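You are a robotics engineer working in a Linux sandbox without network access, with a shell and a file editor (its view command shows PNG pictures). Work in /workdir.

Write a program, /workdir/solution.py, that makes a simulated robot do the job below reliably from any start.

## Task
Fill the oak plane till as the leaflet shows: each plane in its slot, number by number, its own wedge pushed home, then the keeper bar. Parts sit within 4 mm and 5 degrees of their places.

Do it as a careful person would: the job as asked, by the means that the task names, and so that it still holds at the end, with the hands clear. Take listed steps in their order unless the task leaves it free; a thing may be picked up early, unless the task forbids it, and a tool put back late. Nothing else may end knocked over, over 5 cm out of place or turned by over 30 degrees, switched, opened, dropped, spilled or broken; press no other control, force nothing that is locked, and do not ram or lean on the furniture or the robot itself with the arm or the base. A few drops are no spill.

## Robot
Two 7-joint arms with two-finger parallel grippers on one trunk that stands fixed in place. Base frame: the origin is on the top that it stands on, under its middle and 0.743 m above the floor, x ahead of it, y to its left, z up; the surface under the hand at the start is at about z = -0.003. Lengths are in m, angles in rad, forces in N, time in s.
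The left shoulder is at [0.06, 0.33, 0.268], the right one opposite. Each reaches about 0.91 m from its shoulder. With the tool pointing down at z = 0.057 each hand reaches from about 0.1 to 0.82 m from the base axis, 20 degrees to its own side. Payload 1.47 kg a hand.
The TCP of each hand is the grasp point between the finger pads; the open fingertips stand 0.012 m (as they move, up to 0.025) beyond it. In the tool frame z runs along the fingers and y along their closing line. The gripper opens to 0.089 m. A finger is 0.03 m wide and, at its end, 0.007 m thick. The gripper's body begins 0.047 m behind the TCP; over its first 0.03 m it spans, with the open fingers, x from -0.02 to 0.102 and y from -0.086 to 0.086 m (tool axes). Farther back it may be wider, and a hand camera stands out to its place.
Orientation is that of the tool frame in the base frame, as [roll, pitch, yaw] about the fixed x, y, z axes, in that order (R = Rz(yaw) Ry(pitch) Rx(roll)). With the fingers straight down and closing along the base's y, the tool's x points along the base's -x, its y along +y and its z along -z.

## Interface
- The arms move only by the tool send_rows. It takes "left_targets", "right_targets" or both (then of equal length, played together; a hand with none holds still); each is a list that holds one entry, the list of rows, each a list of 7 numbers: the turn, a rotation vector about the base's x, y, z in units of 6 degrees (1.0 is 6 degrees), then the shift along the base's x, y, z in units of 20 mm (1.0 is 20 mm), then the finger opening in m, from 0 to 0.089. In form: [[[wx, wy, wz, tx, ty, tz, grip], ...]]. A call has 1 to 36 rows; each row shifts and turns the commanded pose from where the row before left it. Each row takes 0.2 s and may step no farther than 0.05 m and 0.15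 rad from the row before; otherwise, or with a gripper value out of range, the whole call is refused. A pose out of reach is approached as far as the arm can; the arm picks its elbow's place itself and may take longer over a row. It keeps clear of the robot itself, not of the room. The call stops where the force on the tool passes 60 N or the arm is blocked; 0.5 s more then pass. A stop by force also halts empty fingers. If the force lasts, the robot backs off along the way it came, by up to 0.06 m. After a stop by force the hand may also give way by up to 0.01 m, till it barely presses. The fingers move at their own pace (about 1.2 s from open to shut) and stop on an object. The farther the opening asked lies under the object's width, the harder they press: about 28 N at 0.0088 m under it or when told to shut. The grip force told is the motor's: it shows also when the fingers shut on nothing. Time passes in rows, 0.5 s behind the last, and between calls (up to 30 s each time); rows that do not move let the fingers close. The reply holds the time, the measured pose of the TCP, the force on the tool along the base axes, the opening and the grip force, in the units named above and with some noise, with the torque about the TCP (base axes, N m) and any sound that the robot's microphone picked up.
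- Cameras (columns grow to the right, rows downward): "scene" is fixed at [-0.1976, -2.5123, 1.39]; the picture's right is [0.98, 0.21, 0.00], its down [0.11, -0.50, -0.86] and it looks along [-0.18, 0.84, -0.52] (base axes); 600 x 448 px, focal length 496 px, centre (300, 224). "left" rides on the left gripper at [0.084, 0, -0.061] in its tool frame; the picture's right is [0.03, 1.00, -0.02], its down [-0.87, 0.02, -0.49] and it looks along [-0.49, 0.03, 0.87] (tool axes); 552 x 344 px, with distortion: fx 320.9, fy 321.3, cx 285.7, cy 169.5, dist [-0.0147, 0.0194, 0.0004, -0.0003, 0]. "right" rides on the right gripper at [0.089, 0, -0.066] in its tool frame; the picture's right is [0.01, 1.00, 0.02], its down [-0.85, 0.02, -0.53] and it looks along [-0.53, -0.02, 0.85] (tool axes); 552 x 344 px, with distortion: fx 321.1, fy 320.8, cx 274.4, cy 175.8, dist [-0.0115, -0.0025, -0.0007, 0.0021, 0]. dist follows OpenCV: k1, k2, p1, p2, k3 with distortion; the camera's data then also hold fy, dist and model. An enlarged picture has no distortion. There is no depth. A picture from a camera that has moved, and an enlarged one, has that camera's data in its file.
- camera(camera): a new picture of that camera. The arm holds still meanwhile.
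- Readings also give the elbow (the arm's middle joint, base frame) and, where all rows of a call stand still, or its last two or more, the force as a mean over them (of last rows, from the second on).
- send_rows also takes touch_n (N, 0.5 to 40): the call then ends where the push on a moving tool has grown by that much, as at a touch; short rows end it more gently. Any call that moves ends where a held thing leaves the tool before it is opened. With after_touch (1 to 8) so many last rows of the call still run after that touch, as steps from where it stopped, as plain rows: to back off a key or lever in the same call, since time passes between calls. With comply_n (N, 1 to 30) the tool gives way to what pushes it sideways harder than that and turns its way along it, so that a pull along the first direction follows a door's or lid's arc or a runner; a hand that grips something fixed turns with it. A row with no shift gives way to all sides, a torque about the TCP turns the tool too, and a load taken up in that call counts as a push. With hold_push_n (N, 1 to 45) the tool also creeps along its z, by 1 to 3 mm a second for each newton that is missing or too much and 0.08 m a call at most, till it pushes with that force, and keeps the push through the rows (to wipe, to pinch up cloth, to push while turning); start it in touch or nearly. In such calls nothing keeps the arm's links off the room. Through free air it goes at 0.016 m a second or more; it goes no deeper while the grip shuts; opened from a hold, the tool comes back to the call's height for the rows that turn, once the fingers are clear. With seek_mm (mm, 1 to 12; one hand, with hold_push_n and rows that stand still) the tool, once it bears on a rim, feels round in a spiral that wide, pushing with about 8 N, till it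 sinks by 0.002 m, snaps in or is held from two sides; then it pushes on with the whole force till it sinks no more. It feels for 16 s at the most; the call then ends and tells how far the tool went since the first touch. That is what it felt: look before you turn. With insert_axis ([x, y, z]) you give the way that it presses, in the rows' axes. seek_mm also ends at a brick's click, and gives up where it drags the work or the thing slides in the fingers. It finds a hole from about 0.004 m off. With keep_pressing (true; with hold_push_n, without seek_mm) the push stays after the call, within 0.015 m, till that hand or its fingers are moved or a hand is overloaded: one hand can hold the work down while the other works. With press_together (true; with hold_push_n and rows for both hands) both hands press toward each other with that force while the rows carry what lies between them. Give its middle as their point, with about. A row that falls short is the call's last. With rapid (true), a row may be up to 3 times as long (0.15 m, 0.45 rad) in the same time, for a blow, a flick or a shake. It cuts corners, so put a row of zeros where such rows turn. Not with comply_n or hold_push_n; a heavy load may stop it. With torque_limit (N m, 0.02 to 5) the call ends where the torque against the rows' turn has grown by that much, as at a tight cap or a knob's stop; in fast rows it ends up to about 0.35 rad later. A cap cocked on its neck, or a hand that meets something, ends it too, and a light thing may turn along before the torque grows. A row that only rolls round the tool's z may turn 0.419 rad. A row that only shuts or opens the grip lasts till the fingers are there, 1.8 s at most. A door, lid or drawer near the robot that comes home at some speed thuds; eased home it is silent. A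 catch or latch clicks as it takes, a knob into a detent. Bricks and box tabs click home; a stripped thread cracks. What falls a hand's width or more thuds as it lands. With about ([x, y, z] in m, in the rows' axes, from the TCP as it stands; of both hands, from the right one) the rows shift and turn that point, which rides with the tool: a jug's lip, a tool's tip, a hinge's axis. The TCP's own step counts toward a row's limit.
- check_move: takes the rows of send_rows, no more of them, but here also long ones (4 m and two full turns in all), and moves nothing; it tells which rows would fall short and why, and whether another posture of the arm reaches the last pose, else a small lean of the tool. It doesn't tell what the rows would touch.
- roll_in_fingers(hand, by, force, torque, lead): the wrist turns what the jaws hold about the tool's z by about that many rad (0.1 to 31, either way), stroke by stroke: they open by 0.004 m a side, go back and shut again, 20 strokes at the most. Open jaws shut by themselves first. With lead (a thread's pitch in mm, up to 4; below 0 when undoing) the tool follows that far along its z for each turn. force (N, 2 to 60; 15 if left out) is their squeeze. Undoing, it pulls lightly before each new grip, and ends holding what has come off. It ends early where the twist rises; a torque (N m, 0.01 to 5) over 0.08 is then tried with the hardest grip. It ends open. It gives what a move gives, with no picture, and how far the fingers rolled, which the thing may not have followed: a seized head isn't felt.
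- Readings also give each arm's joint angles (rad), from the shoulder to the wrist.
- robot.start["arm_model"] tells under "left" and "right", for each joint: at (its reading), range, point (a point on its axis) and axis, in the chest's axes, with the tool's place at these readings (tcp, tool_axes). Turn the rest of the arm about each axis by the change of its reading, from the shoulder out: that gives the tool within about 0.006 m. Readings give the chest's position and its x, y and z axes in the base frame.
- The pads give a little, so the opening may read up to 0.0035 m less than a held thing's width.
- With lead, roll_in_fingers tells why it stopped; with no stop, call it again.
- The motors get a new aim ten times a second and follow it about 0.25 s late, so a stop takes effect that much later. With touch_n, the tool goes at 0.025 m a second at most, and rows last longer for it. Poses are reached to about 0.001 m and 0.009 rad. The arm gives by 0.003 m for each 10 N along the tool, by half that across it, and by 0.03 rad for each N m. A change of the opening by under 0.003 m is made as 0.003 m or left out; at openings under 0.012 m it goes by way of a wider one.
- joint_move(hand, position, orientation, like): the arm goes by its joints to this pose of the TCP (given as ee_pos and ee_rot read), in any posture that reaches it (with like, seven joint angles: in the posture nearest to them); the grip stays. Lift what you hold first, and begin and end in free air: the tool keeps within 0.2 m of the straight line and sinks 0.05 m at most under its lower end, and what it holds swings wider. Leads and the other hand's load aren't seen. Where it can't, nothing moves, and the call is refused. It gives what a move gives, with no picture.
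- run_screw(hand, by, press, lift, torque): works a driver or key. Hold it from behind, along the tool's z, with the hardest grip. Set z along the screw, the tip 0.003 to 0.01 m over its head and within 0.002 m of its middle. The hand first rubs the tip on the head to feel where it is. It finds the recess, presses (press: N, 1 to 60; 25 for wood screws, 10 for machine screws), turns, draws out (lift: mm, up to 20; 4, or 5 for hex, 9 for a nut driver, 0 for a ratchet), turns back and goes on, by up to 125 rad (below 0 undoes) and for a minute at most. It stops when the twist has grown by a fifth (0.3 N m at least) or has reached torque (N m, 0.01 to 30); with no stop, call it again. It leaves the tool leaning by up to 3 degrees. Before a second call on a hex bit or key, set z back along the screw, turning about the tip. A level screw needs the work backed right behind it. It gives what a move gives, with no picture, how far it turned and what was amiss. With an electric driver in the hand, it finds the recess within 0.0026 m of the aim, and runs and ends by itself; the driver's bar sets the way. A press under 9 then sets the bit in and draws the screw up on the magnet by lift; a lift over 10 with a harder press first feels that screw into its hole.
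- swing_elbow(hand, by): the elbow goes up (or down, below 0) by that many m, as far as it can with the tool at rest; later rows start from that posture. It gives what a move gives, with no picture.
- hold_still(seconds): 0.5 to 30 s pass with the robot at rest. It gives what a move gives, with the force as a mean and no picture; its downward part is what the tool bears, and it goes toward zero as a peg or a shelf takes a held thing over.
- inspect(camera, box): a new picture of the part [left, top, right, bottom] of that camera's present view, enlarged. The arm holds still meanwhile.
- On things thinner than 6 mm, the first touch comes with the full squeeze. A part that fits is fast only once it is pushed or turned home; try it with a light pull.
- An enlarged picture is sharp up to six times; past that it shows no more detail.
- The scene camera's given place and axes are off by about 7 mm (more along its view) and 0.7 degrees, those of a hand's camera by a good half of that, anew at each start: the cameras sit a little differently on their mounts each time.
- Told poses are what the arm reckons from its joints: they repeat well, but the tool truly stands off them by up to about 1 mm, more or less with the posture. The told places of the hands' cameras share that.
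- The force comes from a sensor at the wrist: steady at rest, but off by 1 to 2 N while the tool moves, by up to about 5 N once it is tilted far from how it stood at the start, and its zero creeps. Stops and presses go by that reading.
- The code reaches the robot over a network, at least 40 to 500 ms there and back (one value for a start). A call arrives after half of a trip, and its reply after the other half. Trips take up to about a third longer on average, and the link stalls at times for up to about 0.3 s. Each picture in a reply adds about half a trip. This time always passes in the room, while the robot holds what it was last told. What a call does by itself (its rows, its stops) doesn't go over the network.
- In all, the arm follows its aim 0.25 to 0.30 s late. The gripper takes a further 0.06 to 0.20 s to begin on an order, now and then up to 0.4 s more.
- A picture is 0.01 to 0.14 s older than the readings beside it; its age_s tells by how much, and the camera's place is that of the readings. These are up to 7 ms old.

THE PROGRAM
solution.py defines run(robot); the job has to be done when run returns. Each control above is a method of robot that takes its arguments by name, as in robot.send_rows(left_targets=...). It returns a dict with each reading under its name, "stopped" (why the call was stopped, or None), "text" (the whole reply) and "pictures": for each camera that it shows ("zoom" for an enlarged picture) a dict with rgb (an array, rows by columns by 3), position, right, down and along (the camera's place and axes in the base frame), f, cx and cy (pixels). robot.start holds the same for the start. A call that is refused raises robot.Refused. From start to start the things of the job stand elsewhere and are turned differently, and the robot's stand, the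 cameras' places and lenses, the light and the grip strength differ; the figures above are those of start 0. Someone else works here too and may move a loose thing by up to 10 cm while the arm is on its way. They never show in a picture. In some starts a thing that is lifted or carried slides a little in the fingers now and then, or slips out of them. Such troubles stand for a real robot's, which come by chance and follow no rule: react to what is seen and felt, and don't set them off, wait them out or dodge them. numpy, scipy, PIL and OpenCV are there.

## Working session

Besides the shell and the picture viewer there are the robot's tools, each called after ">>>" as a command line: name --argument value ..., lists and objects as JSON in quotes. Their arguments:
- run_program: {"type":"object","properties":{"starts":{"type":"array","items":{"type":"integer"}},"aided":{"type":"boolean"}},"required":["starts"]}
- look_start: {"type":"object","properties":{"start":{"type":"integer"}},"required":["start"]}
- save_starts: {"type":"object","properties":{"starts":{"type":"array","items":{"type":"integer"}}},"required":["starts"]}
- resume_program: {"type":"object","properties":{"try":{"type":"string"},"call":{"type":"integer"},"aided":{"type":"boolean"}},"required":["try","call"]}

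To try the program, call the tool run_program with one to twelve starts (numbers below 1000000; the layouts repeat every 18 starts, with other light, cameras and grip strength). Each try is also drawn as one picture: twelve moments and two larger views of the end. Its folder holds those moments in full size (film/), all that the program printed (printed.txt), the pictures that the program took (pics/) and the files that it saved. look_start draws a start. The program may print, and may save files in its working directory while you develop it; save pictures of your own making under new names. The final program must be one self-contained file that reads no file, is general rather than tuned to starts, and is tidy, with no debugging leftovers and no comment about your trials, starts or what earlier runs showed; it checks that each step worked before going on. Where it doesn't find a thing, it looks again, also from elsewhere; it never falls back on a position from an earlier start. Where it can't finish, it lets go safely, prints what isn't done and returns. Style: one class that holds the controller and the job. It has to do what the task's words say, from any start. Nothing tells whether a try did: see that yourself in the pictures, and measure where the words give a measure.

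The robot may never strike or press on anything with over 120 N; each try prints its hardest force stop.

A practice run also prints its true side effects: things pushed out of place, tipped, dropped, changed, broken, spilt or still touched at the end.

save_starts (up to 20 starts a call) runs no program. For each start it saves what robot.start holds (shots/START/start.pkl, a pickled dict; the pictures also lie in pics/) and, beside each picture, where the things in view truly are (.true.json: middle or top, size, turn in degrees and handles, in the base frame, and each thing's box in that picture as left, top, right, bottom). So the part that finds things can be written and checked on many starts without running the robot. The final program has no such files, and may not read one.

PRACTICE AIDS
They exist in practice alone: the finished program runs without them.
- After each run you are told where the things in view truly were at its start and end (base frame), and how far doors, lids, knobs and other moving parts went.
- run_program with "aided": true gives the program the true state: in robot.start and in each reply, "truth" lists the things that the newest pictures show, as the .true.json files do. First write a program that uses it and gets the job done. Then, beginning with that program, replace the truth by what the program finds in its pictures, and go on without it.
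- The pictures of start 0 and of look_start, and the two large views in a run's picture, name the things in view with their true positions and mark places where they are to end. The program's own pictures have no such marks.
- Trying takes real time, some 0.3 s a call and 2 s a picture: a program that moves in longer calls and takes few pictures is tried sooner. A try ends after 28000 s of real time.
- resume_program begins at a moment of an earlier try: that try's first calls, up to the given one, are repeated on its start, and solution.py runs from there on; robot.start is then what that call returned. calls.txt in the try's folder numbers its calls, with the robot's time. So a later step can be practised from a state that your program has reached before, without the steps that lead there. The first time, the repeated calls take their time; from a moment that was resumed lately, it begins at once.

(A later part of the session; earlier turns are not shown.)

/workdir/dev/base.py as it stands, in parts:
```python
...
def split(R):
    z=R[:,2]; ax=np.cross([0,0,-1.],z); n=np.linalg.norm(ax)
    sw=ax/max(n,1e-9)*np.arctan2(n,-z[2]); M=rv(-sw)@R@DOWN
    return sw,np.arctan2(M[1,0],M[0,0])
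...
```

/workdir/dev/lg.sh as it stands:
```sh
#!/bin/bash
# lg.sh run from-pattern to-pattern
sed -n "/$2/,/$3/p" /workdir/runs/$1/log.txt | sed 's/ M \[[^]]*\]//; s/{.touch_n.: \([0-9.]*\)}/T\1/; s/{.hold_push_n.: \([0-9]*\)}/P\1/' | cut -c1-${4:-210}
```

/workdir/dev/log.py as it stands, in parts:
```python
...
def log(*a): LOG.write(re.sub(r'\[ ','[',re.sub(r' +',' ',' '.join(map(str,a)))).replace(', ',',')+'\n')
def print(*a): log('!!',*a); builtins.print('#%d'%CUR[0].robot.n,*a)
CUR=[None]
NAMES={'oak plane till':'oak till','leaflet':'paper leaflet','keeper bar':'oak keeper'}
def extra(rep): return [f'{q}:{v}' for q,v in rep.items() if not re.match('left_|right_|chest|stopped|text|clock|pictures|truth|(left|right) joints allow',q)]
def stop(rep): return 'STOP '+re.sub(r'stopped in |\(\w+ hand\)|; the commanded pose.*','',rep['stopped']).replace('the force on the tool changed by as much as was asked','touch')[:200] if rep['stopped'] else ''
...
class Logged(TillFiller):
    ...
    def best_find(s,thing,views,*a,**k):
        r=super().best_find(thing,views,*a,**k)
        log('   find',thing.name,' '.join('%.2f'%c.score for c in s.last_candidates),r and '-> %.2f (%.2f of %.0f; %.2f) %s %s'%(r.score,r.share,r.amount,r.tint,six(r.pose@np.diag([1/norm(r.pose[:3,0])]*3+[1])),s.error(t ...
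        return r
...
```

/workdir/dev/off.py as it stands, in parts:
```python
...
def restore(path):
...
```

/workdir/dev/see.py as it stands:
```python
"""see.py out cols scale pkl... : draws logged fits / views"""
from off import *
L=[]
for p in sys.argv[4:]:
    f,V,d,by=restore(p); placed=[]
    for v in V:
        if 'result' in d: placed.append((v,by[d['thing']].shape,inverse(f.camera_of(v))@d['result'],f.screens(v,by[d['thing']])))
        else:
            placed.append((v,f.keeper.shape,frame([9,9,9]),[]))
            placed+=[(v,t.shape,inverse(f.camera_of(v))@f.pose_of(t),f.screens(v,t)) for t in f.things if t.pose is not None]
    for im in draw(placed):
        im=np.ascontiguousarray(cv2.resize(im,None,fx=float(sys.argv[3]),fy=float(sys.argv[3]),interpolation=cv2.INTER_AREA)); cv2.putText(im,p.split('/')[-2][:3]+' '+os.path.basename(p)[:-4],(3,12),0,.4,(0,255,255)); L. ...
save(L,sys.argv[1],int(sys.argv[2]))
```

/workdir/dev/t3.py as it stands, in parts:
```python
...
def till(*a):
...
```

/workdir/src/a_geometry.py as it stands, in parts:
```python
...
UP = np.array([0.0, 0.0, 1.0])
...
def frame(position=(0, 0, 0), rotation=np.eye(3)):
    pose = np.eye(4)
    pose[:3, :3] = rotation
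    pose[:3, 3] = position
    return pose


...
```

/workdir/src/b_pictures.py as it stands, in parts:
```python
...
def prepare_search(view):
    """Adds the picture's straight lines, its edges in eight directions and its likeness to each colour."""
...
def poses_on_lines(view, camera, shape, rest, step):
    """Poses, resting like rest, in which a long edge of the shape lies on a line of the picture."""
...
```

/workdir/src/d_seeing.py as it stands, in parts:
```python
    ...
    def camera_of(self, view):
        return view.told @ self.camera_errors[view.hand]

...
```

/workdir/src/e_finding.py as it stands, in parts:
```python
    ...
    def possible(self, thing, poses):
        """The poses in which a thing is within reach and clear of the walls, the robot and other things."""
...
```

```bash
cd /workdir && dev/lg.sh 014_start1 "== black wedge" "== orange wedge 3"
```

```text
== black wedge 0 #140
#141 287s l swing park<plan_pick [270.2 495.4 479.8] dq 0.01 F [-0.2,-1.0,0.3] g 88.8 
 grip right (4,20,9,3) open 9
#142 289s r set_fingers<pick 1 [270. -494.7 479.9] [-180. 0. -80.1] F [0.2,-0.3,0.2] g 17.3 0 
#143 292s r swing pick<fetch [294.7 -101.3 300.3] dq 0.05 F [0.6,-0.4,0.2] g 17.3 
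#144 294s r pick<fetch 8 [294.5 -101.6 97.1] [179.9 -20. -8.5] F [0.3,0.2,0.6] g 17.3 0 
 fit f0145_black_wedge pick share 0.88 of 48 at [296. -103. 0.5 0. 0. -8.3] change [0.7 -1. -0.1 0. 0. 0.1] ERR [0.9 -0.5 -1. ] -0.3
#146 295s r pick<fetch 3 [294.9 -102.8 62.3] [179.8 -19.9 -8.1] F [0.3,-0.4,0.3] g 17.3 0 
#147 297s r pick<fetch 3 T6 [295.7 -102.4 37.1] [179.8 -19.9 -8.1] F [0.4,-0.4,0.1] g 17.3 0 
#148 298s r set_fingers<pick 1 [295.7 -102.4 37.1] [179.8 -19.9 -8.1] F [0.8,-0.6,0.6] g 7.6 28 
 MOVED black wedge [0.341,-0.109,0.012] 172.0 1 [0.001,0.023] by [0. 0. 0.]
#149 300s r pick<fetch 4 [295.2 -103.4 77.2] [179.8 -19.9 -8.1] F [0.3,-0.3,0.0] g 7.6 28 
 TRUE black wedge [0.341,-0.11,0.052] 172.0 1 [0.041,0.063] by [0. -1. 40.]
#150 302s r sight<install 7 [294.5 -103.8 243.7] [179.8 -19.9 -8. ] F [0.5,-0.2,0.0] g 7.6 28 
 TRUE black wedge [0.34,-0.11,0.218] 172.0 1 [0.207,0.229] by [-1. 0. 166.]
#151 304s r swing sight<install [335.8 177.6 243.4] dq 0.04 F [-0.4,-0.5,-0.2] g 7.6 
 TRUE black wedge [0.34,0.177,0.191] 176.0 56 [0.138,0.244] by [0. 287. -27.]
#152 306s r sight<install 4 [335.5 177. 199.7] [179.8 36. -3.3] F [-0.3,-0.2,0.3] g 7.6 28 
 TRUE black wedge [0.34,0.177,0.147] 176.0 56 [0.094,0.2] by [0. 0. -44.]
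 fit f0153_black_plane sight share 0.75 of 11 at [348.1 174.8 13.3 -0.1 0.8 -3.3] change [-0.1 -1.1 -0.1 -0. -0. 0.1] ERR [0.6 -0.2 0.7] -0.3
 fit f0154_black_wedge in_hand share 0.88 of 27 at [303.6 178.8 177.4 -0.2 54.9 -3.6] change [-0. 0.1 -1.7 -0. -0.9 -0.1] ERR [-2.3 -0.5 -1.4] 0.4
#155 308s r enter<install 6 [300.4 178.7 190.5] [179.8 36. -3.3] F [0.1,-0.7,-0.1] g 7.6 28 
 TRUE black wedge [0.305,0.178,0.138] 176.0 56 [0.085,0.191] by [-36. 1. -9.]
#156 312s r enter<install 14 T6 [309.2 179. 175.4] [179.8 36.1 -3.2] F [-2.2,-0.7,5.1] g 7.6 28 
 MOVED black plane [0.349,0.175,0.045] 176.0 1 [0.012,0.077] by [1. 0. 0.]
 TRUE black wedge [0.314,0.179,0.122] 176.0 56 [0.069,0.175] by [9. 1. -16.]
#157 314s r drive<install 10 T26 [333.9 178. 135.8] [179.9 35.9 -3. ] F [-7.2,-2.4,8.3] g 7.6 28 
 MOVED black plane [0.351,0.176,0.045] 176.0 1 [0.012,0.077] by [2. 1. 0.]
 TRUE black wedge [0.339,0.177,0.083] 176.0 55 [0.03,0.136] by [25. -2. -39.]
#158 316s r drive<install 6 P22 [334.9 179.3 133.3] [179.9 36.7 -2.7] F [-13.7,-4.6,17.3] g 8.0 28 
 TRUE black wedge [0.34,0.178,0.081] 175.0 55 [0.028,0.134] by [1. 1. -2.]
#159 317s r drive<install 1 [335.1 179.7 133. ] [179.7 37.2 -2.5] F [-13.0,-5.8,16.9] g 8.0 28 
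#160 319s r set_fingers<let_go 1 [335.1 179.3 133. ] [179.3 37.3 -3.2] F [-0.2,-0.5,-0.1] g 14.7 0 
 MOVED black plane [0.351,0.175,0.045] 176.0 0 [0.012,0.077] by [0. -1. 0.]
 MOVED black wedge [0.34,0.176,0.081] 176.0 55 [0.028,0.134] by [0. -2. 0.]
#161 320s r let_go<install 5 [343. 176.7 184.2] [179.9 36.3 -2.8] F [0.1,-0.7,-0.1] g 14.7 0 
#162 322s r swing look_at<inspect_seat [390.5 192.2 237.7] dq 0.03 F [0.4,-0.5,-0.1] g 14.7 
#163 324s r set_fingers<look_at 1 [391.2 191.7 237.7] [180. 15.9 19.9] F [-0.3,-0.1,-0.3] g 88.8 0 
 fit f0164_black_wedge seat share 0.81 of 33 at [304.8 178.1 112.5 -0.2 55.8 -3.5] change [2.1 0.6 -0.2 0. -0.1 -0.1] ERR [-0.6 -0. -0.8] 0.5
 off place [2.1 0.6 -0.2 0. -0.1 -0.1]
== orange wedge 0 #164
#165 327s r swing park<plan_pick [269.9 -495.1 480.4] dq 0.01 F [-0.1,-0.6,0.3] g 88.8 
 grip left (4,50,9,3) open 14
#166 329s l set_fingers<pick 1 [270.2 495.5 479.6] [-179.9 -0.2 79.9] F [-0.1,-0.8,0.3] g 23.2 0 
#167 332s l swing pick<fetch [271.5 -226.6 300.2] dq 0.02 F [-0.1,-0.7,0.2] g 23.2 
#168 333s l pick<fetch 8 [271.9 -225.9 300.4] [-179.8 -49.9 -8.3] F [-0.1,-0.6,0.3] g 23.2 0 left hand out of reach,approached as far as the arm can:row 1 (row 1: the arm would meet the other arm; short by 0.01
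!! Trouble: the left arm didn't get there: it fell short.
== orange wedge 1 #168
#169 337s l swing park<look_at [270.2 495.3 480.1] dq 0.01 F [-0.3,-0.7,0.2] g 23.2 
#170 340s r swing look_at<close_views [325.4 -207.5 299.9] dq 0.02 F [0.0,-0.5,0.0] g 88.8 
#171 342s r look_at<close_views 5 [325.9 -207.9 203.4] [179.9 0.8 90. ] F [-0.5,-0.9,0.5] g 88.8 0 
#173 344s r swing look_at<close_views [325.5 -337.1 203.6] dq 0.04 F [-0.3,-1.9,0.2] g 88.8 
#174 345s r look_at<close_views 3 [325.4 -337.1 175.9] [-179.8 -39.3 89.8] F [-0.2,-2.1,0.2] g 88.8 0 
 find orange wedge 0.97 0.95 0.79 0.79 0.74 -> 0.97 (0.66 of 90; 0.71) [279.4 -226.7 21. 180. 10.5 -8.6] ERR [-0.7 0.6 -9.7] -0.6
#176 361s r swing park<plan_pick [270.3 -494.9 480.5] dq 0.01 F [-0.2,-0.5,0.3] g 88.8 
!! Trouble: there is no way to hold the orange wedge.
== orange wedge 2 #176
#177 365s r swing look_at<close_views [324.2 -206.9 299.5] dq 0.01 F [0.0,-0.6,0.0] g 88.8 
#178 367s r look_at<close_views 5 [325.1 -207.1 203.7] [-180. 0.9 90. ] F [-0.3,-0.6,0.1] g 88.8 0 
#180 370s r swing look_at<close_views [324.8 -336.5 203.8] dq 0.04 F [-0.3,-1.9,0.1] g 88.8 
#181 371s r look_at<close_views 3 [325.2 -336.7 175.9] [-179.8 -39.1 89.8] F [-0.3,-2.1,0.3] g 88.8 0 
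 find orange wedge 1.06 0.97 0.86 0.78 0.73 -> 1.06 (0.72 of 93; 0.79) [276.1 -226.7 5.7 0. 0. -8.3] ERR [-1.3 0.5 4.2] -0.3
#183 385s r swing park<plan_pick [269.7 -494.6 480.2] dq 0.01 F [0.1,-0.2,-0.1] g 88.8 
 grip left (4,50,9,3) open 14
#184 joint_move REFUSED it found no way there; nothing moved
!! Trouble: the left arm can't swing there: it found no way there; nothing moved.
== orange wedge 3 #184
```

```bash
cd /workdir && ls runs/014_start2; cat runs/014_start2/printed.txt; tail -3 runs/014_start2/calls.txt; grep "^#168" runs/014_start1/log.txt; cat > /tmp/a.py <<'E'
import sys,resource; sys.path.insert(0,'/workdir/dev')
from off import *
f,V,d,by=restore('/workdir/runs/014_start2/o0020.pkl'); t=time.time()
views=[prepare_search(v) for v in V[:7]]
print(resource.getrusage(0).ru_maxrss/1e3,time.time()-t)
ground=frame(f.top*UP)
sizes = [ground @ np.diag([growth] * 3 + [1]) for growth in np.arange(0.9, 1.12, 0.025)]
for v in views:
    own=np.vstack([poses_on_lines(v,f.camera_of(v),f.till.shape,r,max(f.till.shape.size)/40) for r in sizes]); print(len(v.segments),len(own),len(f.possible(f.till,own)))
r=f.best_find(f.till,views,sizes,.5); print(r.score,resource.getrusage(0).ru_maxrss/1e3,time.time()-t)
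E
python3 /tmp/a.py; free -m
```

```text
calls.txt
film
film.png
log.txt
o0020.pkl
pics
printed.txt
solution.py
18 23.0 s camera
19 25.3 s joint_move
20 25.5 s camera
#168 333s l pick<fetch 8 [271.9 -225.9 300.4] [-179.8 -49.9 -8.3] F [-0.1,-0.6,0.3] M [0.06,0.05,0.08] g 23.2 0 left hand out of reach,approached as far as the arm can:row 1 (row 1: the arm would meet the other arm; short by 0.011 m and 0.0 rad)
221.8 0.7010643482208252
1669 421103 355723
1172 347630 302971
855 232147 175979
807 166098 125089
919 133353 94197
1102 289439 229695
1460 379380 331179
0.9468310929678055 1458.988 20.493685007095337
               total        used        free      shared  buff/cache   available
Mem:            3983         408        3473          13         320        3574
Swap:              0           0           0
```

```bash
cd /workdir/dev && grep -h "fit f.*oak_till" ../runs/014_start{1,4,7}/log.txt | cut -c1-150; python3 see.py /tmp/o.png 3 1 ../runs/014_start7/f0147*.pkl ../runs/014_start7/f0175*.pkl ../runs/014_start1/f0052*.pkl ../runs/014_start1/v0182*.pkl ../runs/014_start1/f0153*.pkl
```

```text
 fit f0052_oak_till sight share 0.85 of 115 at [338.7 72.9 -7.5 0. 0. -3.6] change [-0.4 -0.4 0. 0. 0. 0.1] ERR [-1.3 0.8 -1.4] 0.4
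 fit f0072_oak_till sight share 0.81 of 125 at [339. 72.7 -7.6 0. 0. -3.6] change [0.3 -0.2 -0. 0. 0. -0. ] ERR [-1. 0.6 -1.4] 0.4
 fit f0092_oak_till sight share 0.81 of 115 at [339.2 72.8 -7.6 0. 0. -3.6] change [0.2 0.2 -0. 0. 0. 0. ] ERR [-0.8 0.8 -1.4] 0.4
 fit f0112_oak_till sight share 0.76 of 46 at [339.3 72.7 -7.6 0. 0. -3.6] change [0.1 -0.1 -0. 0. 0. 0. ] ERR [-0.7 0.7 -1.5] 0.4
 fit f0132_oak_till sight share 0.72 of 29 at [339.7 72.8 -7.6 0. 0. -3.4] change [0.4 0.1 -0. 0. 0. 0.2] ERR [-0.4 0.8 -1.5] 0.6
 fit f0089_oak_till sight share 0.80 of 166 at [343.8 183.7 -5.9 0. 0. -4.8] change [-0. -0.2 0.5 0. 0. 0.1] ERR [-0.1 -0.4 -0.8] 0.2
 fit f0109_oak_till sight share 0.82 of 161 at [344. 183.8 -5.7 0. 0. -4.9] change [0.2 0.2 0.2 0. 0. -0.1] ERR [0. -0.2 -0.7] 0.1
 fit f0129_oak_till sight share 0.83 of 129 at [344.1 184.1 -5.8 0. 0. -4.9] change [0.1 0.2 -0. 0. 0. -0. ] ERR [0.1 0.1 -0.7] 0.1
 fit f0157_oak_till sight share 0.78 of 63 at [343.9 184.1 -5.8 0. 0. -4.9] change [-0.2 0. -0. 0. 0. 0. ] ERR [-0.1 0.1 -0.8] 0.1
 fit f0177_oak_till sight share 0.61 of 11 at [343.9 184.1 -5.8 0. 0. -4.9] change [0. -0. 0. 0. 0. -0.] ERR [-0.1 0.1 -0.8] 0.1
 fit f0062_oak_till sight share 0.82 of 133 at [350.2 86. -9.4 0. 0. 0.1] change [0.6 -0.1 0.2 0. 0. 0.1] ERR [0.2 0. -0.4] 0.1
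 fit f0083_oak_till sight share 0.82 of 162 at [350.3 85.6 -9.4 0. 0. -0. ] change [0.1 -0.5 0. 0. 0. -0.1] ERR [0.3 -0.4 -0.4] -0.0
 fit f0107_oak_till sight share 0.80 of 115 at [350.3 85.7 -9.4 0. 0. -0. ] change [-0. 0.1 -0.1 0. 0. 0. ] ERR [0.3 -0.3 -0.4] -0.0
 fit f0127_oak_till sight share 0.76 of 53 at [350.3 85.7 -9.4 0. 0. 0. ] change [-0. 0.1 0.1 0. 0. 0.1] ERR [0.3 -0.3 -0.4] 0.0
 fit f0147_oak_till sight share 0.00 of 0 at [350.3 85.7 -9.4 0. 0. 0. ] change [0. 0. 0. 0. 0. 0.] ERR [0.3 -0.3 -0.4] 0.0
 fit f0175_oak_till sight share 0.00 of 0 at [350.3 85.7 -9.4 0. 0. 0. ] change [0. 0. 0. 0. 0. 0.] ERR [0.3 -0.3 -0.4] 0.0
 fit f0355_oak_till sight share 0.00 of 0 at [350.3 85.7 -9.4 0. 0. 0. ] change [0. 0. 0. 0. 0. 0.] ERR [0.3 -0.3 -0.4] 0.0
 fit f0385_oak_till sight share 0.00 of 0 at [350.3 85.7 -9.4 0. 0. 0. ] change [0. 0. 0. 0. 0. 0.] ERR [0.3 -0.3 -0.4] 0.0
 fit f0416_oak_till sight share 0.05 of 0 at [350.3 85.7 -9.4 0. 0. 0. ] change [0. 0. 0. 0. 0. 0.] ERR [0.3 -0.3 -0.4] 0.0
```

View /tmp/o.png

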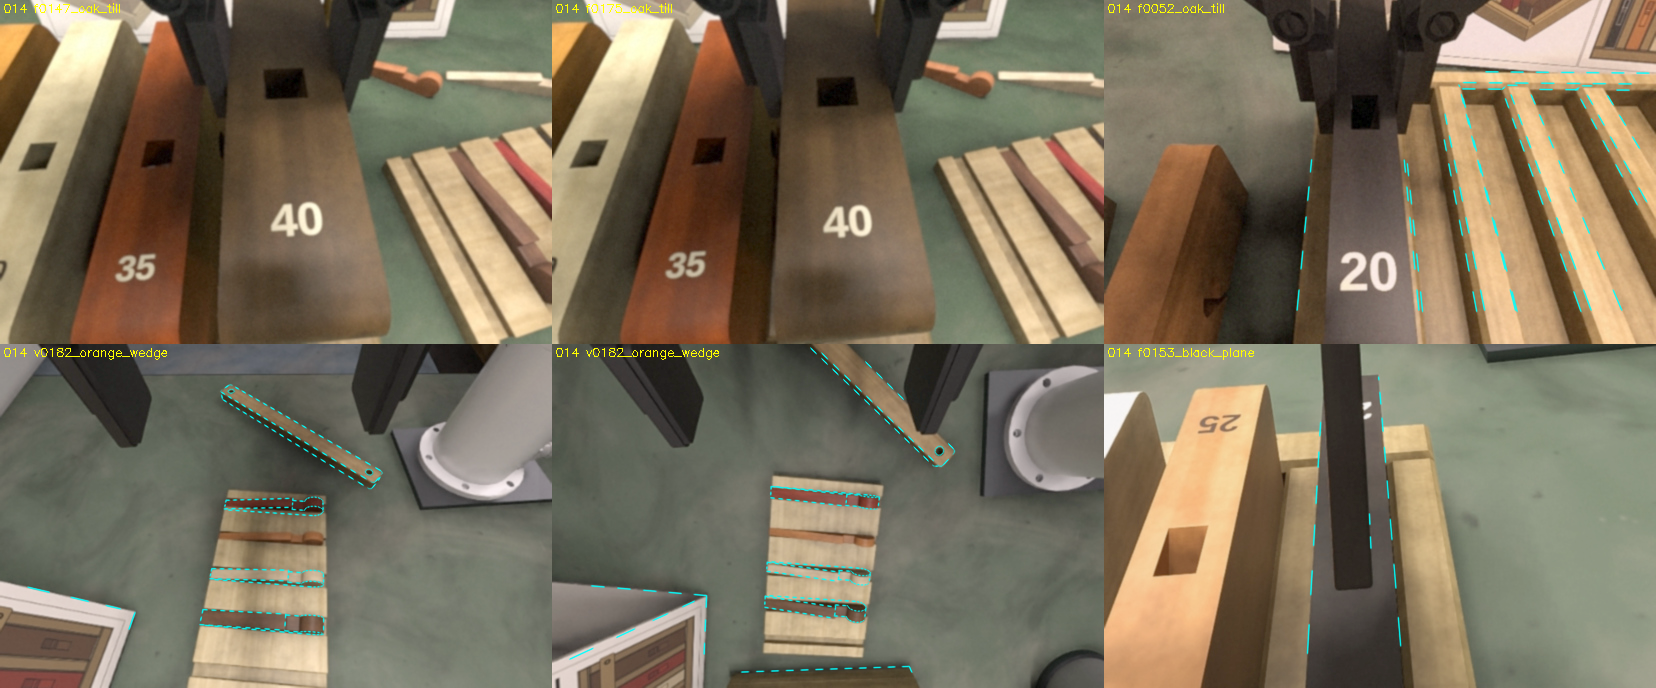

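```bash
cd /workdir && dev/lg.sh 014_start4 "^#33 " "^#39 " 160; dev/lg.sh 014_start4 "== black wedge 0" "== black wedge 2" 170 | grep -v "^#.*close_views"; dev/lg.sh 014_start7 "^#146 " "== brown plane 2" 170; dev/lg.sh 014_start7 "^#329 " "^#336 " 170
```

```text
== black wedge 0 #185
#186 412s l swing park<plan_pick [270. 495.1 480.6] dq 0.00 F [-0.5,-0.3,0.4] g 88.4 head pan,tilt:[0.168,1.065]
 grip right (4,50,9,3) open 14
#187 414s r set_fingers<pick 1 [269.8 -495. 480.1] [-180. 0.1 -80.1] F [0.9,0.0,-0.4] g 21.8 0 head pan,tilt:[0.168,1.065]
#188 418s r swing pick<fetch [277.6 -126.8 299.6] dq 0.01 F [0.8,-0.2,-0.5] g 21.8 head pan,tilt:[0.168,1.065]
#189 421s r pick<fetch 8 [277.7 -126.7 98. ] [-179.8 -50.1 -166.1] F [1.0,-0.4,-0.2] g 21.8 0 head pan,tilt:[0.168,1.065]
 fit f0190_black_wedge pick share 0.87 of 37 at [271.8 -128.5 1.8 0. 0. -165.6] change [0.1 0.6 -0.1 0. 0. 0.4] ERR [0.7 -0. 0.5] 0.4
#191 422s r pick<fetch 3 [277.2 -126.8 63.5] [-179.8 -50.2 -165.7] F [1.0,-0.3,-0.3] g 21.8 0 head pan,tilt:[0.168,1.065]
#192 424s r pick<fetch 3 T6 [277.4 -126.6 38. ] [-179.8 -50.1 -165.7] F [0.9,-0.3,-0.2] g 21.8 0 head pan,tilt:[0.168,1.065]
#193 425s r set_fingers<pick 1 [277.5 -126.6 38. ] [-179.8 -50.1 -165.7] F [0.8,-0.3,-0.2] g 8.1 28 head pan,tilt:[0.168,1.065]
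 MOVED black wedge [0.227,-0.139,0.012] 14.0 1 [0.001,0.024] by [0. 1. 0.]
#194 427s r pick<fetch 4 [277.4 -126.5 77.8] [-179.8 -50.1 -165.7] F [1.0,-0.1,-0.6] g 8.1 28 head pan,tilt:[0.168,1.065]
 TRUE black wedge [0.227,-0.14,0.052] 14.0 1 [0.041,0.064] by [0. -1. 40.]
#195 429s r sight<install 7 [277.7 -127. 250.7] [-179.8 -50.1 -165.7] F [1.2,-0.5,-0.8] g 8.1 28 head pan,tilt:[0.168,1.065]
 TRUE black wedge [0.227,-0.14,0.225] 14.0 1 [0.214,0.237] by [0. 0. 173.]
#196 435s r swing sight<install [315.8 291.6 249.8] dq 0.07 F [1.1,-0.2,-0.6] g 8.1 head pan,tilt:[0.168,1.065]
 TRUE black wedge [0.325,0.291,0.193] 175.0 55 [0.139,0.246] by [98. 431. -32.]
#197 436s r sight<install 4 [316.1 290.9 207.1] [-179.9 4.9 -4.8] F [0.9,-0.2,-0.2] g 8.1 28 head pan,tilt:[0.168,1.065]
 TRUE black wedge [0.326,0.29,0.15] 175.0 55 [0.097,0.204] by [1. -1. -43.]
 fit f0198_black_plane sight share 0.82 of 18 at [357.1 287.1 14. 0. 0.1 -4.8] change [1. -1.2 -0. -0. 0. 0. ] ERR [0.3 -0.9 -0.1] 0.2
 fit f0199_black_wedge in_hand share 0.77 of 32 at [285.4 293.2 180.5 -0.4 58.8 -5. ] change [-1. -0.2 -7.4 -0. 3.7 0. ] ERR [-7.2 -0.2 -4.1] 0.0
#200 438s r enter<install 4 [302.3 290.6 197.2] [-179.8 2.5 -4.7] F [1.0,-0.1,-0.3] g 8.1 28 head pan,tilt:[0.168,1.065]
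 TRUE black wedge [0.314,0.29,0.141] 175.0 53 [0.088,0.193] by [-12. 0. -9.]
#201 442s r enter<install 14 T6 [311. 292. 182.3] [-179.8 2.7 -4.7] F [-1.1,-1.0,3.7] g 8.1 28 head pan,tilt:[0.168,1.065]
 TRUE black wedge [0.323,0.291,0.126] 175.0 53 [0.073,0.178] by [9. 1. -15.]
#202 444s r drive<install 11 T26 [335.5 291.3 142. ] [-179.8 3.2 -4.6] F [-7.7,-1.5,6.7] g 7.8 28 head pan,tilt:[0.168,1.065]
 MOVED black plane [0.357,0.288,0.047] 175.0 1 [0.014,0.08] by [0. 0. 0.]
 TRUE black wedge [0.346,0.29,0.085] 174.0 55 [0.031,0.138] by [23. -1. -41.]
#203 446s r drive<install 6 P22 [336.5 294.3 141.3] [-179.5 3.6 -4. ] F [-14.7,-2.7,16.9] g 8.5 28 head pan,tilt:[0.168,1.065]
 MOVED black plane [0.357,0.289,0.047] 175.0 2 [0.014,0.081] by [0. 1. 0.]
 TRUE black wedge [0.346,0.292,0.084] 172.0 55 [0.03,0.138] by [0. 2. -1.]
#204 447s r drive<install 1 [336.7 294.5 141.2] [-179.6 3.9 -3.9] F [-13.5,-2.7,15.8] g 8.5 28 head pan,tilt:[0.168,1.065]
#205 449s r set_fingers<let_go 1 [336.6 293.5 141. ] [-179.9 4.1 -4.1] F [0.8,-0.4,-0.2] g 15.2 0 head pan,tilt:[0.168,1.065]
 MOVED black plane [0.357,0.288,0.047] 175.0 0 [0.014,0.08] by [0. -1. 0.]
 MOVED black wedge [0.346,0.289,0.084] 175.0 55 [0.03,0.137] by [0. -3. 0.]
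#206 451s r let_go<install 5 [347.6 289.8 189.3] [-179.6 3.1 -4.5] F [1.1,-0.2,0.0] g 15.2 0 head pan,tilt:[0.168,1.065]
#207 452s r look_at<inspect_seat 3 [349.2 289.1 188. ] [-179.5 2.8 -5. ] F [0.9,-0.2,-0.2] g 15.2 0 head pan,tilt:[0.168,1.065]
#208 458s r swing look_at<inspect_seat [303.2 240. 228.9] dq 0.08 F [1.1,-0.1,-0.1] g 15.2 head pan,tilt:[0.168,1.065]
#209 460s r set_fingers<look_at 1 [303.2 240. 228.9] [179.9 10. -129.9] F [1.1,-0.1,-0.2] g 88.8 0 head pan,tilt:[0.168,1.065]
 fit f0210_black_wedge seat share 0.87 of 41 at [308.2 290. 117.7 0.3 54.8 -4.4] change [6.4 -0.9 -1. -0. -0.3 0.2] ERR [-2. -1.9 1.5] 0.6
 off place [-2.7 -0.9 -1. -0. -0.3 0.2]
#211 462s r set_fingers<press 1 [303.2 239.9 228.8] [179.9 10. -129.9] F [1.1,-0.3,-0.4] g 0.0 22 head pan,tilt:[0.168,1.065]
#212 joint_move REFUSED it found no way there; nothing moved
!! Trouble: the right arm can't swing there: it found no way there; nothing moved.
== black wedge 1 #212
#213 467s r swing park<look_at [269.6 -494.9 479.6] dq 0.01 F [1.1,0.0,-0.2] g 0.0 head pan,tilt:[0.168,1.065]
 find black wedge 0.74 0.72 0.59 0.54 0.48 -> 0.74 (0.62 of 31; 0.49) [362.1 219.1 55.3 180. 10.5 175. ] ERR [22.1 68.2 -47.7] 180.0
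 find black wedge 0.79 0.71 0.70 0.69 0.66 -> 0.79 (0.64 of 40; 0.50) [365. 123.5 99.9 180. 10.5 175.1] ERR [11.2 163.2 -3.1] -179.9
#225 526s l swing park<plan_pick [269.5 495.6 480. ] dq 0.00 F [-0.5,-0.4,0.3] g 88.4 head pan,tilt:[0.168,1.065]
!! Trouble: there is no way to hold the black wedge.
== black wedge 2 #225
#146 324s l sight<install 6 [353.8 -8.9 117.9] [179.8 0. 179.7] F [0.5,0.4,-2.8] g 38.7 28 
 TRUE brown plane [0.354,-0.008,0.078] 180.0 0 [0.045,0.111] by [0. 0. -85.]
 fit f0147_oak_till sight share 0.00 of 0 at [350.3 85.7 -9.4 0. 0. 0. ] change [0. 0. 0. 0. 0. 0.] ERR [0.3 -0.3 -0.4] 0.0
!! Trouble: the oak till isn't where it was.
#148 328s l set_down<empty_hands 10 [353.3 -8.4 258.3] [179.8 0. 179.7] F [-0.3,0.4,-2.7] g 38.7 28 
 TRUE brown plane [0.353,-0.008,0.219] 180.0 0 [0.185,0.252] by [-1. 0. 141.]
#149 330s l swing set_down<empty_hands [329.9 196.5 300.5] dq 0.01 F [-0.2,0.4,-2.3] g 38.7 
 TRUE brown plane [0.33,0.197,0.261] -156.0 0 [0.228,0.294] by [-23. 205. 42.]
#150 336s l swing set_down<empty_hands [329.8 198. 299.7] dq 0.04 F [0.5,0.5,-2.6] g 38.7 
 TRUE brown plane [0.33,0.198,0.257] 56.0 0 [0.224,0.291] by [0. 1. -4.]
#151 339s l swing set_down<empty_hands [580.4 399.6 257.5] dq 0.00 F [0.3,0.4,-2.7] g 38.7 
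 TRUE brown plane [0.58,0.4,0.215] 90.0 0 [0.182,0.249] by [250. 202. -42.]
#152 342s l set_down<empty_hands 7 [579.8 399.9 92.7] [179.9 0.1 89.9] F [-0.1,0.4,-2.4] g 38.7 28 
 TRUE brown plane [0.58,0.4,0.05] 90.0 0 [0.017,0.084] by [0. 0. -165.]
#153 345s l set_down<empty_hands 16 T6 [580.1 399.7 65.5] [179.9 0. 89.9] F [0.1,0.1,-1.9] g 38.7 28 STOP row 13 : touch
 TRUE brown plane [0.58,0.4,0.023] 90.0 0 [-0.01,0.056] by [0. 0. -27.]
#154 347s l set_down<empty_hands 3 [580.4 399.8 92.1] [179.9 0. 89.9] F [0.1,0.6,-2.5] g 38.7 28 
 TRUE brown plane [0.58,0.4,0.05] 90.0 0 [0.017,0.083] by [0. 0. 27.]
#155 350s l swing set_down<empty_hands [580.2 400.7 92.9] dq 0.77 F [0.3,0.7,0.1] g 0.0 STOP stopped : the held thing left the tool
 TRUE brown plane [0.579,0.409,0.023] -19.0 0 [-0.01,0.056] by [-1. 9. -27.]
!! Trouble: the brown plane slipped out of the left hand.
== brown plane 2 #155
#329 774s l swing set_down<empty_hands [620.5 400.1 157.1] dq 0.00 F [0.1,1.1,-2.2] g 38.7 
 TRUE brown plane [0.62,0.399,0.105] 90.0 0 [0.072,0.138] by [121. -122. -1.]
#330 776s l set_down<empty_hands 4 [620. 400.1 91.8] [179.9 0.3 89.9] F [0.3,0.8,-2.1] g 38.7 28 
 TRUE brown plane [0.62,0.399,0.04] 90.0 0 [0.007,0.073] by [0. 0. -65.]
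#331 778s l set_down<empty_hands 15 T6 [619.8 400.1 75.3] [179.9 0.3 89.9] F [0.3,0.8,-1.9] g 38.7 28 STOP row 8 : touch
 TRUE brown plane [0.62,0.399,0.023] 90.0 0 [-0.01,0.056] by [0. 0. -17.]
#332 779s l set_down<empty_hands 2 [620. 400.5 92.4] [179.9 -0.2 89.9] F [0.5,1.2,-1.9] g 38.7 27 
 TRUE brown plane [0.62,0.4,0.04] 90.0 1 [0.007,0.074] by [0. 1. 17.]
#333 781s l set_down<empty_hands 5 [620.1 400.5 190.6] [179.5 -0.3 89.9] F [0.2,1.1,0.2] g 0.0 23 STOP row 5 : the held thing left the tool
 TRUE brown plane [0.633,0.392,0.023] 95.0 0 [-0.01,0.056] by [13. -8. -17.]
!! Trouble: the brown plane slipped out of the left hand.
== brown plane 5 #333
#334 782s l swing look_at<close_views [615.8 429.1 203.7] dq 0.03 F [0.4,1.3,0.3] g 0.0 
#335 784s l set_fingers<look_at 1 [615.7 429.5 203.8] [179.9 2.5 89.8] F [0.3,1.1,0.6] g 88.7 0 
#337 787s l look_at<close_views 5 [615.7 430. 299.3] [179.9 2.5 89.8] F [0.1,0.9,0.2] g 88.7 0 
#338 789s l swing look_at<close_views [616.4 277.5 299.9] dq 0.01 F [-0.8,0.7,-0.3] g 88.7 
#339 790s l look_at<close_views 4 [615.7 278. 254.6] [179.9 -37.5 89.9] F [-1.2,1.0,-0.3] g 88.7 0 
 find brown plane 1.03 0.98 0.97 0.93 0.78 -> 1.03 (0.76 of 122; 0.64) [633.3 391.5 -9.5 0. 0. -84.9] ERR [0.5 0.2 0.4] 0.1
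 grip left (0,0,44,0) open 14
#341 795s l set_fingers<pick 1 [615.7 277.7 254.8] [179.9 -37.5 90.4] F [-0.6,0.7,-0.3] g 52.7 0 
#342 797s l pick<fetch 3 [615.9 277.2 298.6] [-180. -37.4 89.8] F [-0.9,0.9,-0.3] g 52.7 0 
#343 798s l swing pick<fetch [633.6 391.1 298.8] dq 0.04 F [0.3,0.8,0.5] g 52.7 
#344 801s l pick<fetch 7 [633. 391.3 131. ] [179.9 0.1 95. ] F [0.0,0.9,0.6] g 52.7 0 
 fit f0345_brown_plane pick share 0.82 of 51 at [633.5 390.8 -9.6 0. 0. -84.8] change [0.7 0.2 -0.1 0. 0. 0.1] ERR [1.2 0.4 0.4] 0.2
#346 802s l pick<fetch 3 [633.4 391.3 95.9] [179.9 0.1 95.1] F [0.3,1.0,0.5] g 52.7 0 
#347 805s l pick<fetch 4 T6 [633.4 391.1 57. ] [179.9 0.1 95.1] F [0.0,1.1,0.4] g 52.7 0 
#348 807s l set_fingers<pick 1 [633.3 391. 57.3] [179.9 0.1 95. ] F [-1.2,0.5,3.3] g 38.7 28 
#349 809s l pick<fetch 5 [634. 391. 112.] [-179.7 0. 95.1] F [0.3,0.9,-2.3] g 38.7 28 
 TRUE brown plane [0.634,0.392,0.078] 95.0 0 [0.045,0.111] by [1. 0. 55.]
#350 811s l sight<install 6 [633.5 391.2 257.4] [-179.7 0. 95. ] F [0.3,1.0,-2.2] g 38.7 28 
 TRUE brown plane [0.633,0.392,0.223] 95.0 0 [0.19,0.257] by [-1. 0. 145.]
#351 814s l swing sight<install [330. 198.2 299.8] dq 0.03 F [0.4,1.0,-2.2] g 38.7 
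 TRUE brown plane [0.33,0.199,0.261] 63.0 0 [0.228,0.294] by [-303. -193. 38.]
#352 819s l swing sight<install [330.1 198.3 300. ] dq 0.01 F [0.3,0.9,-2.3] g 38.7 
#353 821s l swing sight<install [353. -10.7 257.9] dq 0.04 F [-0.1,0.7,-2.2] g 38.7 
 TRUE brown plane [0.353,-0.01,0.219] 180.0 0 [0.185,0.253] by [23. -208. -42.]
#354 824s l sight<install 10 [353.8 -9. 117.1] [-180. 0.1 179.9] F [-0.1,1.4,-2.1] g 38.7 28 
 TRUE brown plane [0.354,-0.009,0.078] 180.0 0 [0.045,0.112] by [1. 1. -141.]
 fit f0355_oak_till sight share 0.00 of 0 at [350.3 85.7 -9.4 0. 0. 0. ] change [0. 0. 0. 0. 0. 0.] ERR [0.3 -0.3 -0.4] 0.0
!! Trouble: the oak till isn't where it was.
#356 828s l set_down<empty_hands 10 [354.1 -9.1 258.4] [-180. 0.1 179.9] F [0.0,0.7,-2.1] g 38.7 28 
 TRUE brown plane [0.354,-0.009,0.22] 180.0 0 [0.186,0.253] by [0. 0. 142.]
#357 829s l swing set_down<empty_hands [330.2 198.7 300.5] dq 0.01 F [0.6,1.3,-2.1] g 38.7 
 TRUE brown plane [0.33,0.198,0.261] -156.0 0 [0.228,0.294] by [-24. 207. 41.]
#358 834s l swing set_down<empty_hands [330.2 198.1 299.6] dq 0.04 F [0.6,0.7,-2.3] g 38.7 
#359 837s l swing set_down<empty_hands [580.4 400. 257.3] dq 0.09 F [0.5,0.9,-2.3] g 38.7 
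 TRUE brown plane [0.58,0.4,0.218] 90.0 0 [0.185,0.252] by [250. 202. -43.]
#360 840s l set_down<empty_hands 7 [579.6 400.6 93.2] [179.8 0.1 89.8] F [0.1,1.2,-2.1] g 38.7 28 
 TRUE brown plane [0.579,0.401,0.054] 90.0 0 [0.021,0.087] by [-1. 1. -164.]
#361 844s l set_down<empty_hands 16 T6 [579.7 400.6 62.2] [179.8 0. 89.8] F [0.5,0.9,-1.4] g 38.7 28 STOP row 14 : touch
 TRUE brown plane [0.58,0.401,0.023] 90.0 0 [-0.01,0.056] by [1. 0. -31.]
#362 845s l set_fingers<let_go 1 [579.7 400.7 62.2] [179.8 0. 89.8] F [0.1,1.1,0.6] g 45.2 0 
#363 847s l let_go<set_down 5 [579.1 400.5 122.2] [179.8 0. 89.8] F [0.3,1.0,0.5] g 45.2 0 
== brown plane 6 #363
#364 849s l swing look_at<close_views [575.9 428.4 204. ] dq 0.05 F [0.5,1.4,0.5] g 45.2 
#365 851s l set_fingers<look_at 1 [575.8 428.6 204. ] [-179.9 2.5 90. ] F [0.4,1.5,0.5] g 88.5 0 
#367 853s l look_at<close_views 4 [575.6 428.3 249.1] [-180. 2.5 90. ] F [0.1,1.2,0.5] g 88.5 0 
#368 856s l swing look_at<close_views [575. 298.4 248.5] dq 0.06 F [-0.9,1.2,-0.4] g 88.5 
#369 859s l look_at<close_views 5 [576. 297.5 178. ] [-179.9 -37.5 90.1] F [-0.8,1.2,-0.4] g 88.5 0 
 find brown plane 0.99 0.93 0.92 0.92 0.92 -> 0.99 (0.73 of 101; 0.62) [579.8 401.2 -9.4 0. 0. -90.2] ERR [-0.2 -0.2 0.5] -0.2
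 grip left (0,0,44,0) open 14
#371 863s l set_fingers<pick 1 [575.9 297.6 177.9] [-179.9 -37.5 90.1] F [-0.8,1.1,-0.4] g 52.5 0 
#372 865s l pick<fetch 4 [575.4 296.8 223.5] [180. -37.5 90.1] F [-1.1,1.0,0.1] g 52.5 0 
#373 867s l swing pick<fetch [580.4 401. 223.2] dq 0.09 F [0.6,0.8,0.5] g 52.5 
#374 868s l pick<fetch 5 [579. 401. 131.6] [180. 0. 89.9] F [0.3,0.8,0.6] g 52.5 0 
 fit f0375_brown_plane pick share 0.80 of 51 at [579.8 400.2 -9.5 0. 0. -90.1] change [0.9 -0.1 -0.1 0. 0. 0.1] ERR [0.8 -0.2 0.4] -0.1
#376 870s l pick<fetch 3 [579.8 399.9 96.4] [180. 0. 89.9] F [0.2,1.0,0.6] g 52.5 0 
#377 873s l pick<fetch 4 T6 [580.1 400. 57. ] [179.9 0. 89.9] F [0.1,1.0,0.2] g 52.5 0 
#378 875s l set_fingers<pick 1 [579.9 399.9 57.2] [179.9 0. 89.9] F [0.4,0.5,0.8] g 38.7 27 
#379 877s l pick<fetch 5 [580. 399.9 111.9] [179.9 0. 89.9] F [0.4,0.9,-2.2] g 38.7 28 
 TRUE brown plane [0.58,0.401,0.078] 90.0 0 [0.045,0.111] by [0. 0. 55.]
#380 879s l sight<install 6 [579.2 400.2 257.7] [179.9 0. 89.9] F [0.0,1.1,-2.2] g 38.7 27 
 TRUE brown plane [0.579,0.401,0.224] 90.0 0 [0.191,0.257] by [-1. 0. 146.]
#381 882s l swing sight<install [331. 199.1 300.2] dq 0.04 F [0.1,0.7,-2.1] g 38.7 
 TRUE brown plane [0.331,0.2,0.266] 56.0 0 [0.233,0.299] by [-248. -201. 42.]
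#382 888s l swing sight<install [330.2 197.7 300.3] dq 0.01 F [0.1,1.0,-1.9] g 38.7 
 TRUE brown plane [0.329,0.198,0.26] -157.0 0 [0.226,0.294] by [-2. -2. -6.]
#383 889s l swing sight<install [354.1 -8.9 257.2] dq 0.05 F [0.5,0.9,-2.1] g 38.7 
 TRUE brown plane [0.353,-0.009,0.217] -180.0 1 [0.183,0.251] by [24. -207. -43.]
#384 892s l sight<install 10 [353.4 -8.8 117.9] [179.8 0.1 -179.7] F [0.3,0.8,-2.4] g 38.7 27 
 TRUE brown plane [0.353,-0.009,0.078] -180.0 1 [0.044,0.111] by [0. 0. -139.]
 fit f0385_oak_till sight share 0.00 of 0 at [350.3 85.7 -9.4 0. 0. 0. ] change [0. 0. 0. 0. 0. 0.] ERR [0.3 -0.3 -0.4] 0.0
!! Trouble: the oak till isn't where it was.
#386 896s l set_down<empty_hands 10 [353.5 -8.8 258.6] [179.8 0.1 -179.7] F [-0.1,0.9,-2.4] g 38.7 28 
 TRUE brown plane [0.353,-0.008,0.218] -180.0 1 [0.185,0.252] by [0. 1. 140.]
#387 898s l swing set_down<empty_hands [330.3 197.3 299.9] dq 0.01 F [0.2,0.9,-2.3] g 38.7 
 TRUE brown plane [0.329,0.197,0.26] -156.0 0 [0.227,0.293] by [-24. 205. 42.]
#388 904s l swing set_down<empty_hands [330.1 197.7 300.4] dq 0.04 F [0.1,1.0,-2.0] g 38.7 
 TRUE brown plane [0.331,0.198,0.26] 56.0 1 [0.226,0.294] by [2. 1. 0.]
#389 907s l swing set_down<empty_hands [579.4 398.9 258. ] dq 0.01 F [-0.1,0.7,-2.0] g 38.7 
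 TRUE brown plane [0.579,0.4,0.218] 90.0 0 [0.185,0.251] by [248. 202. -42.]
#390 910s l set_down<empty_hands 7 [580.3 400. 92.4] [-179.9 0. 89.9] F [0.3,0.9,-2.1] g 38.7 28 
 TRUE brown plane [0.58,0.401,0.052] 90.0 0 [0.019,0.086] by [1. 1. -166.]
#391 913s l set_down<empty_hands 16 T6 [580.6 400. 63.3] [-179.9 -0.2 89.9] F [0.0,0.6,-1.1] g 38.7 27 STOP row 14 : touch
 TRUE brown plane [0.58,0.401,0.023] 90.0 0 [-0.01,0.056] by [0. 0. -29.]
#392 915s l set_down<empty_hands 3 [579.3 399.4 92.4] [179.6 0. 89.9] F [-0.1,0.7,-2.1] g 38.7 27 
 TRUE brown plane [0.579,0.4,0.052] 90.0 0 [0.019,0.085] by [-1. -1. 29.]
#393 919s l swing set_down<empty_hands [579.6 400.6 92.9] dq 0.02 F [-0.1,0.9,-1.9] g 38.7 
#394 923s l set_down<empty_hands 16 T6 [579.8 401. 63.1] [-180. -0.1 -89.8] F [0.4,0.6,-1.6] g 38.7 28 STOP row 13 : touch
 TRUE brown plane [0.58,0.4,0.023] -90.0 0 [-0.01,0.056] by [1. 0. -30.]
#395 924s l set_fingers<let_go 1 [579.9 400.9 63.2] [-180. -0.1 -89.8] F [0.1,1.0,0.6] g 45.2 0 
#396 926s l let_go<set_down 5 [580.1 400.7 123.4] [-180. -0.1 -89.8] F [0.3,0.7,0.6] g 45.2 0 
== brown plane 7 #396
#397 930s l swing look_at<close_views [575.8 428.9 205. ] dq 0.02 F [0.2,0.6,0.6] g 45.2 
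#398 932s l set_fingers<look_at 1 [576. 428.6 204.7] [179.9 2.4 90. ] F [0.0,0.6,0.3] g 88.7 0 
#400 934s l look_at<close_views 4 [576.2 428.5 250.6] [179.9 2.4 90. ] F [0.2,0.5,0.4] g 88.7 0 
#401 937s l swing look_at<close_views [575. 298.4 250.5] dq 0.00 F [-0.7,0.8,0.0] g 88.7 
#402 940s l look_at<close_views 5 [575.6 297.8 177.4] [179.9 -37.5 90. ] F [-0.8,0.8,0.1] g 88.7 0 
 find brown plane 1.04 0.98 0.90 0.88 0.72 -> 1.04 (0.75 of 102; 0.68) [579.8 399.9 -9.4 0. 0. 90.2] ERR [-0.1 0.2 0.5] 0.2
 grip left (0,0,44,0) open 14
#404 944s l set_fingers<pick 1 [575.6 298. 177.4] [179.9 -37.5 90. ] F [-0.9,0.7,-0.1] g 52.7 0 
#405 946s l pick<fetch 4 [575.7 298.2 223.7] [179.8 -37.4 90. ] F [-0.8,0.7,-0.5] g 52.7 0 
#406 951s l swing pick<fetch [580.1 399.8 223.3] dq 0.03 F [0.1,0.5,0.3] g 52.7 
#407 953s l pick<fetch 5 [579.5 399.9 131.8] [-179.9 0.1 -89.9] F [0.1,0.6,0.4] g 52.7 0 
 fit f0408_brown_plane pick share 0.73 of 51 at [579.9 399.9 -9.5 0. 0. 90.2] change [0. -0.1 -0. 0. 0. 0.1] ERR [-0.1 0.1 0.5] 0.2
#409 955s l pick<fetch 3 [579.9 399.9 96.9] [-179.9 0.1 -89.9] F [0.1,0.5,0.5] g 52.7 0 
#410 957s l pick<fetch 4 T6 [580.2 399.9 57.4] [-179.9 0.1 -89.9] F [0.1,0.5,0.9] g 52.7 0 
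#411 959s l set_fingers<pick 1 [579.7 399.4 56.8] [-179.9 -0.1 -89.8] F [-1.2,0.0,3.2] g 38.7 27 
#412 961s l pick<fetch 5 [579.5 399.9 111.5] [180. -0.1 -89.8] F [0.3,0.5,-2.1] g 38.7 28 
 TRUE brown plane [0.579,0.4,0.077] -90.0 0 [0.044,0.11] by [0. 0. 54.]
#413 963s l sight<install 6 [578.8 399.2 257. ] [-179.9 -0.1 -89.8] F [0.6,0.9,-1.8] g 38.7 28 
 TRUE brown plane [0.579,0.4,0.223] -90.0 0 [0.19,0.256] by [0. 0. 146.]
#414 965s l swing sight<install [352.2 -9.9 257.1] dq 0.08 F [0.3,0.8,-2.0] g 38.7 
 TRUE brown plane [0.352,-0.01,0.223] 180.0 0 [0.19,0.256] by [-227. -410. 0.]
#415 968s l sight<install 10 [352.8 -9.4 116.9] [180. -0.2 179.9] F [0.3,0.6,-2.0] g 38.7 28 
 TRUE brown plane [0.353,-0.009,0.083] 180.0 0 [0.05,0.116] by [1. 1. -140.]
 fit f0416_oak_till sight share 0.05 of 0 at [350.3 85.7 -9.4 0. 0. 0. ] change [0. 0. 0. 0. 0. 0.] ERR [0.3 -0.3 -0.4] 0.0
!! Trouble: the oak till isn't where it was.
#417 972s l set_down<empty_hands 10 [353.2 -10. 257.6] [180. -0.1 179.9] F [0.6,0.7,-2.1] g 38.7 28 
 TRUE brown plane [0.354,-0.01,0.223] 180.0 0 [0.19,0.257] by [1. -1. 140.]
#418 973s l swing set_down<empty_hands [330.1 198.1 300.2] dq 0.01 F [0.5,0.5,-2.0] g 38.7 
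 TRUE brown plane [0.33,0.198,0.266] -157.0 0 [0.233,0.299] by [-24. 208. 43.]
#419 979s l swing set_down<empty_hands [330. 198. 300.3] dq 0.04 F [0.4,0.7,-2.0] g 38.7 
#420 981s l swing set_down<empty_hands [580.1 401.1 256.8] dq 0.09 F [0.0,0.7,-1.8] g 38.7 
 TRUE brown plane [0.58,0.401,0.223] 90.0 0 [0.189,0.256] by [250. 203. -43.]
#421 983s l set_down<empty_hands 7 [580.7 400.2 91.9] [-179.8 -0.2 89.9] F [0.3,0.7,-2.0] g 38.7 28 
 TRUE brown plane [0.58,0.4,0.058] 90.0 0 [0.025,0.091] by [0. -1. -165.]
#422 987s l set_down<empty_hands 16 T6 [580.6 400.4 57. ] [-179.9 -0.1 89.9] F [0.5,0.5,-1.6] g 38.7 28 STOP row 15 : touch
 TRUE brown plane [0.58,0.4,0.023] 90.0 0 [-0.01,0.056] by [0. 0. -35.]
#423 988s l set_fingers<let_go 1 [580.4 400.4 56.9] [-179.9 -0.1 89.9] F [0.1,0.6,0.5] g 45.2 0 
#424 990s l let_go<set_down 5 [580.2 400.4 117.4] [-179.9 -0.1 89.9] F [0.3,0.6,0.7] g 45.2 0 
#425 993s l swing park<stand_clear [269.6 495. 480.3] dq 0.00 F [0.4,0.7,0.5] g 45.2 
!! Not in place: brown plane,black wedge,orange wedge,cream wedge,red wedge,brown wedge,oak keeper.
```

```bash
cd /workdir && cat > dev/lg.py <<'E'
"""lg.py run from to [width] [exclude regex]"""
import sys,re,glob
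run=glob.glob('/workdir/runs/%s*/log.txt'%sys.argv[1] if '_' not in sys.argv[1] else '/workdir/runs/%s_start%s/log.txt'%tuple(sys.argv[1].split('_')))[0]
a,b=int(sys.argv[2]),int(sys.argv[3]); w=int(sys.argv[4]) if len(sys.argv)>4 else 170; n=0; out=0
for l in open(run):
    m=re.match(r'#(\d+)|.* fit f(\d+)',l)
    if m: n=int(m.group(1) or m.group(2))
    if a<=n<=b and not(len(sys.argv)>5 and re.search(sys.argv[5],l)):
        l=re.sub(r' M \[[^]]*\]| head pan,tilt:\[[^]]*\]| \d+s(?= [lr] )','',l.rstrip()); l=re.sub(r"{'touch_n': ([\d.]*)}",r'T\1',l); l=re.sub(r"{'hold_push_n': ([\d.]*)}",r'P\1',l)
        print(l[:w]); out+=1
        if out>90: print('...'); break
E
python3 dev/lg.py 014_4 33 38; cd dev; python3 see.py /tmp/o.png 2 1.5 ../runs/014_start4/f0199*.pkl ../runs/014_start1/f0154*.pkl ../runs/014_start4/f0210*.pkl ../runs/014_start1/f0044*.pkl
```

```text
#34 r swing look_at<close_views [227.5 -91.1 300. ] dq 0.01 F [0.3,0.3,0.0] g 88.8
#35 r look_at<close_views 5 [227.5 -91.7 197.1] [179.9 -4.8 89.8] F [0.2,0.2,0.3] g 88.8 0
#37 joint_move REFUSED it found no way there; nothing moved
!! Trouble: the right arm can't swing there: it found no way there; nothing moved.
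#38 r swing look_at<overview [412.7 -84. 329. ] dq 0.01 F [0.1,0.0,0.0] g 88.8
```

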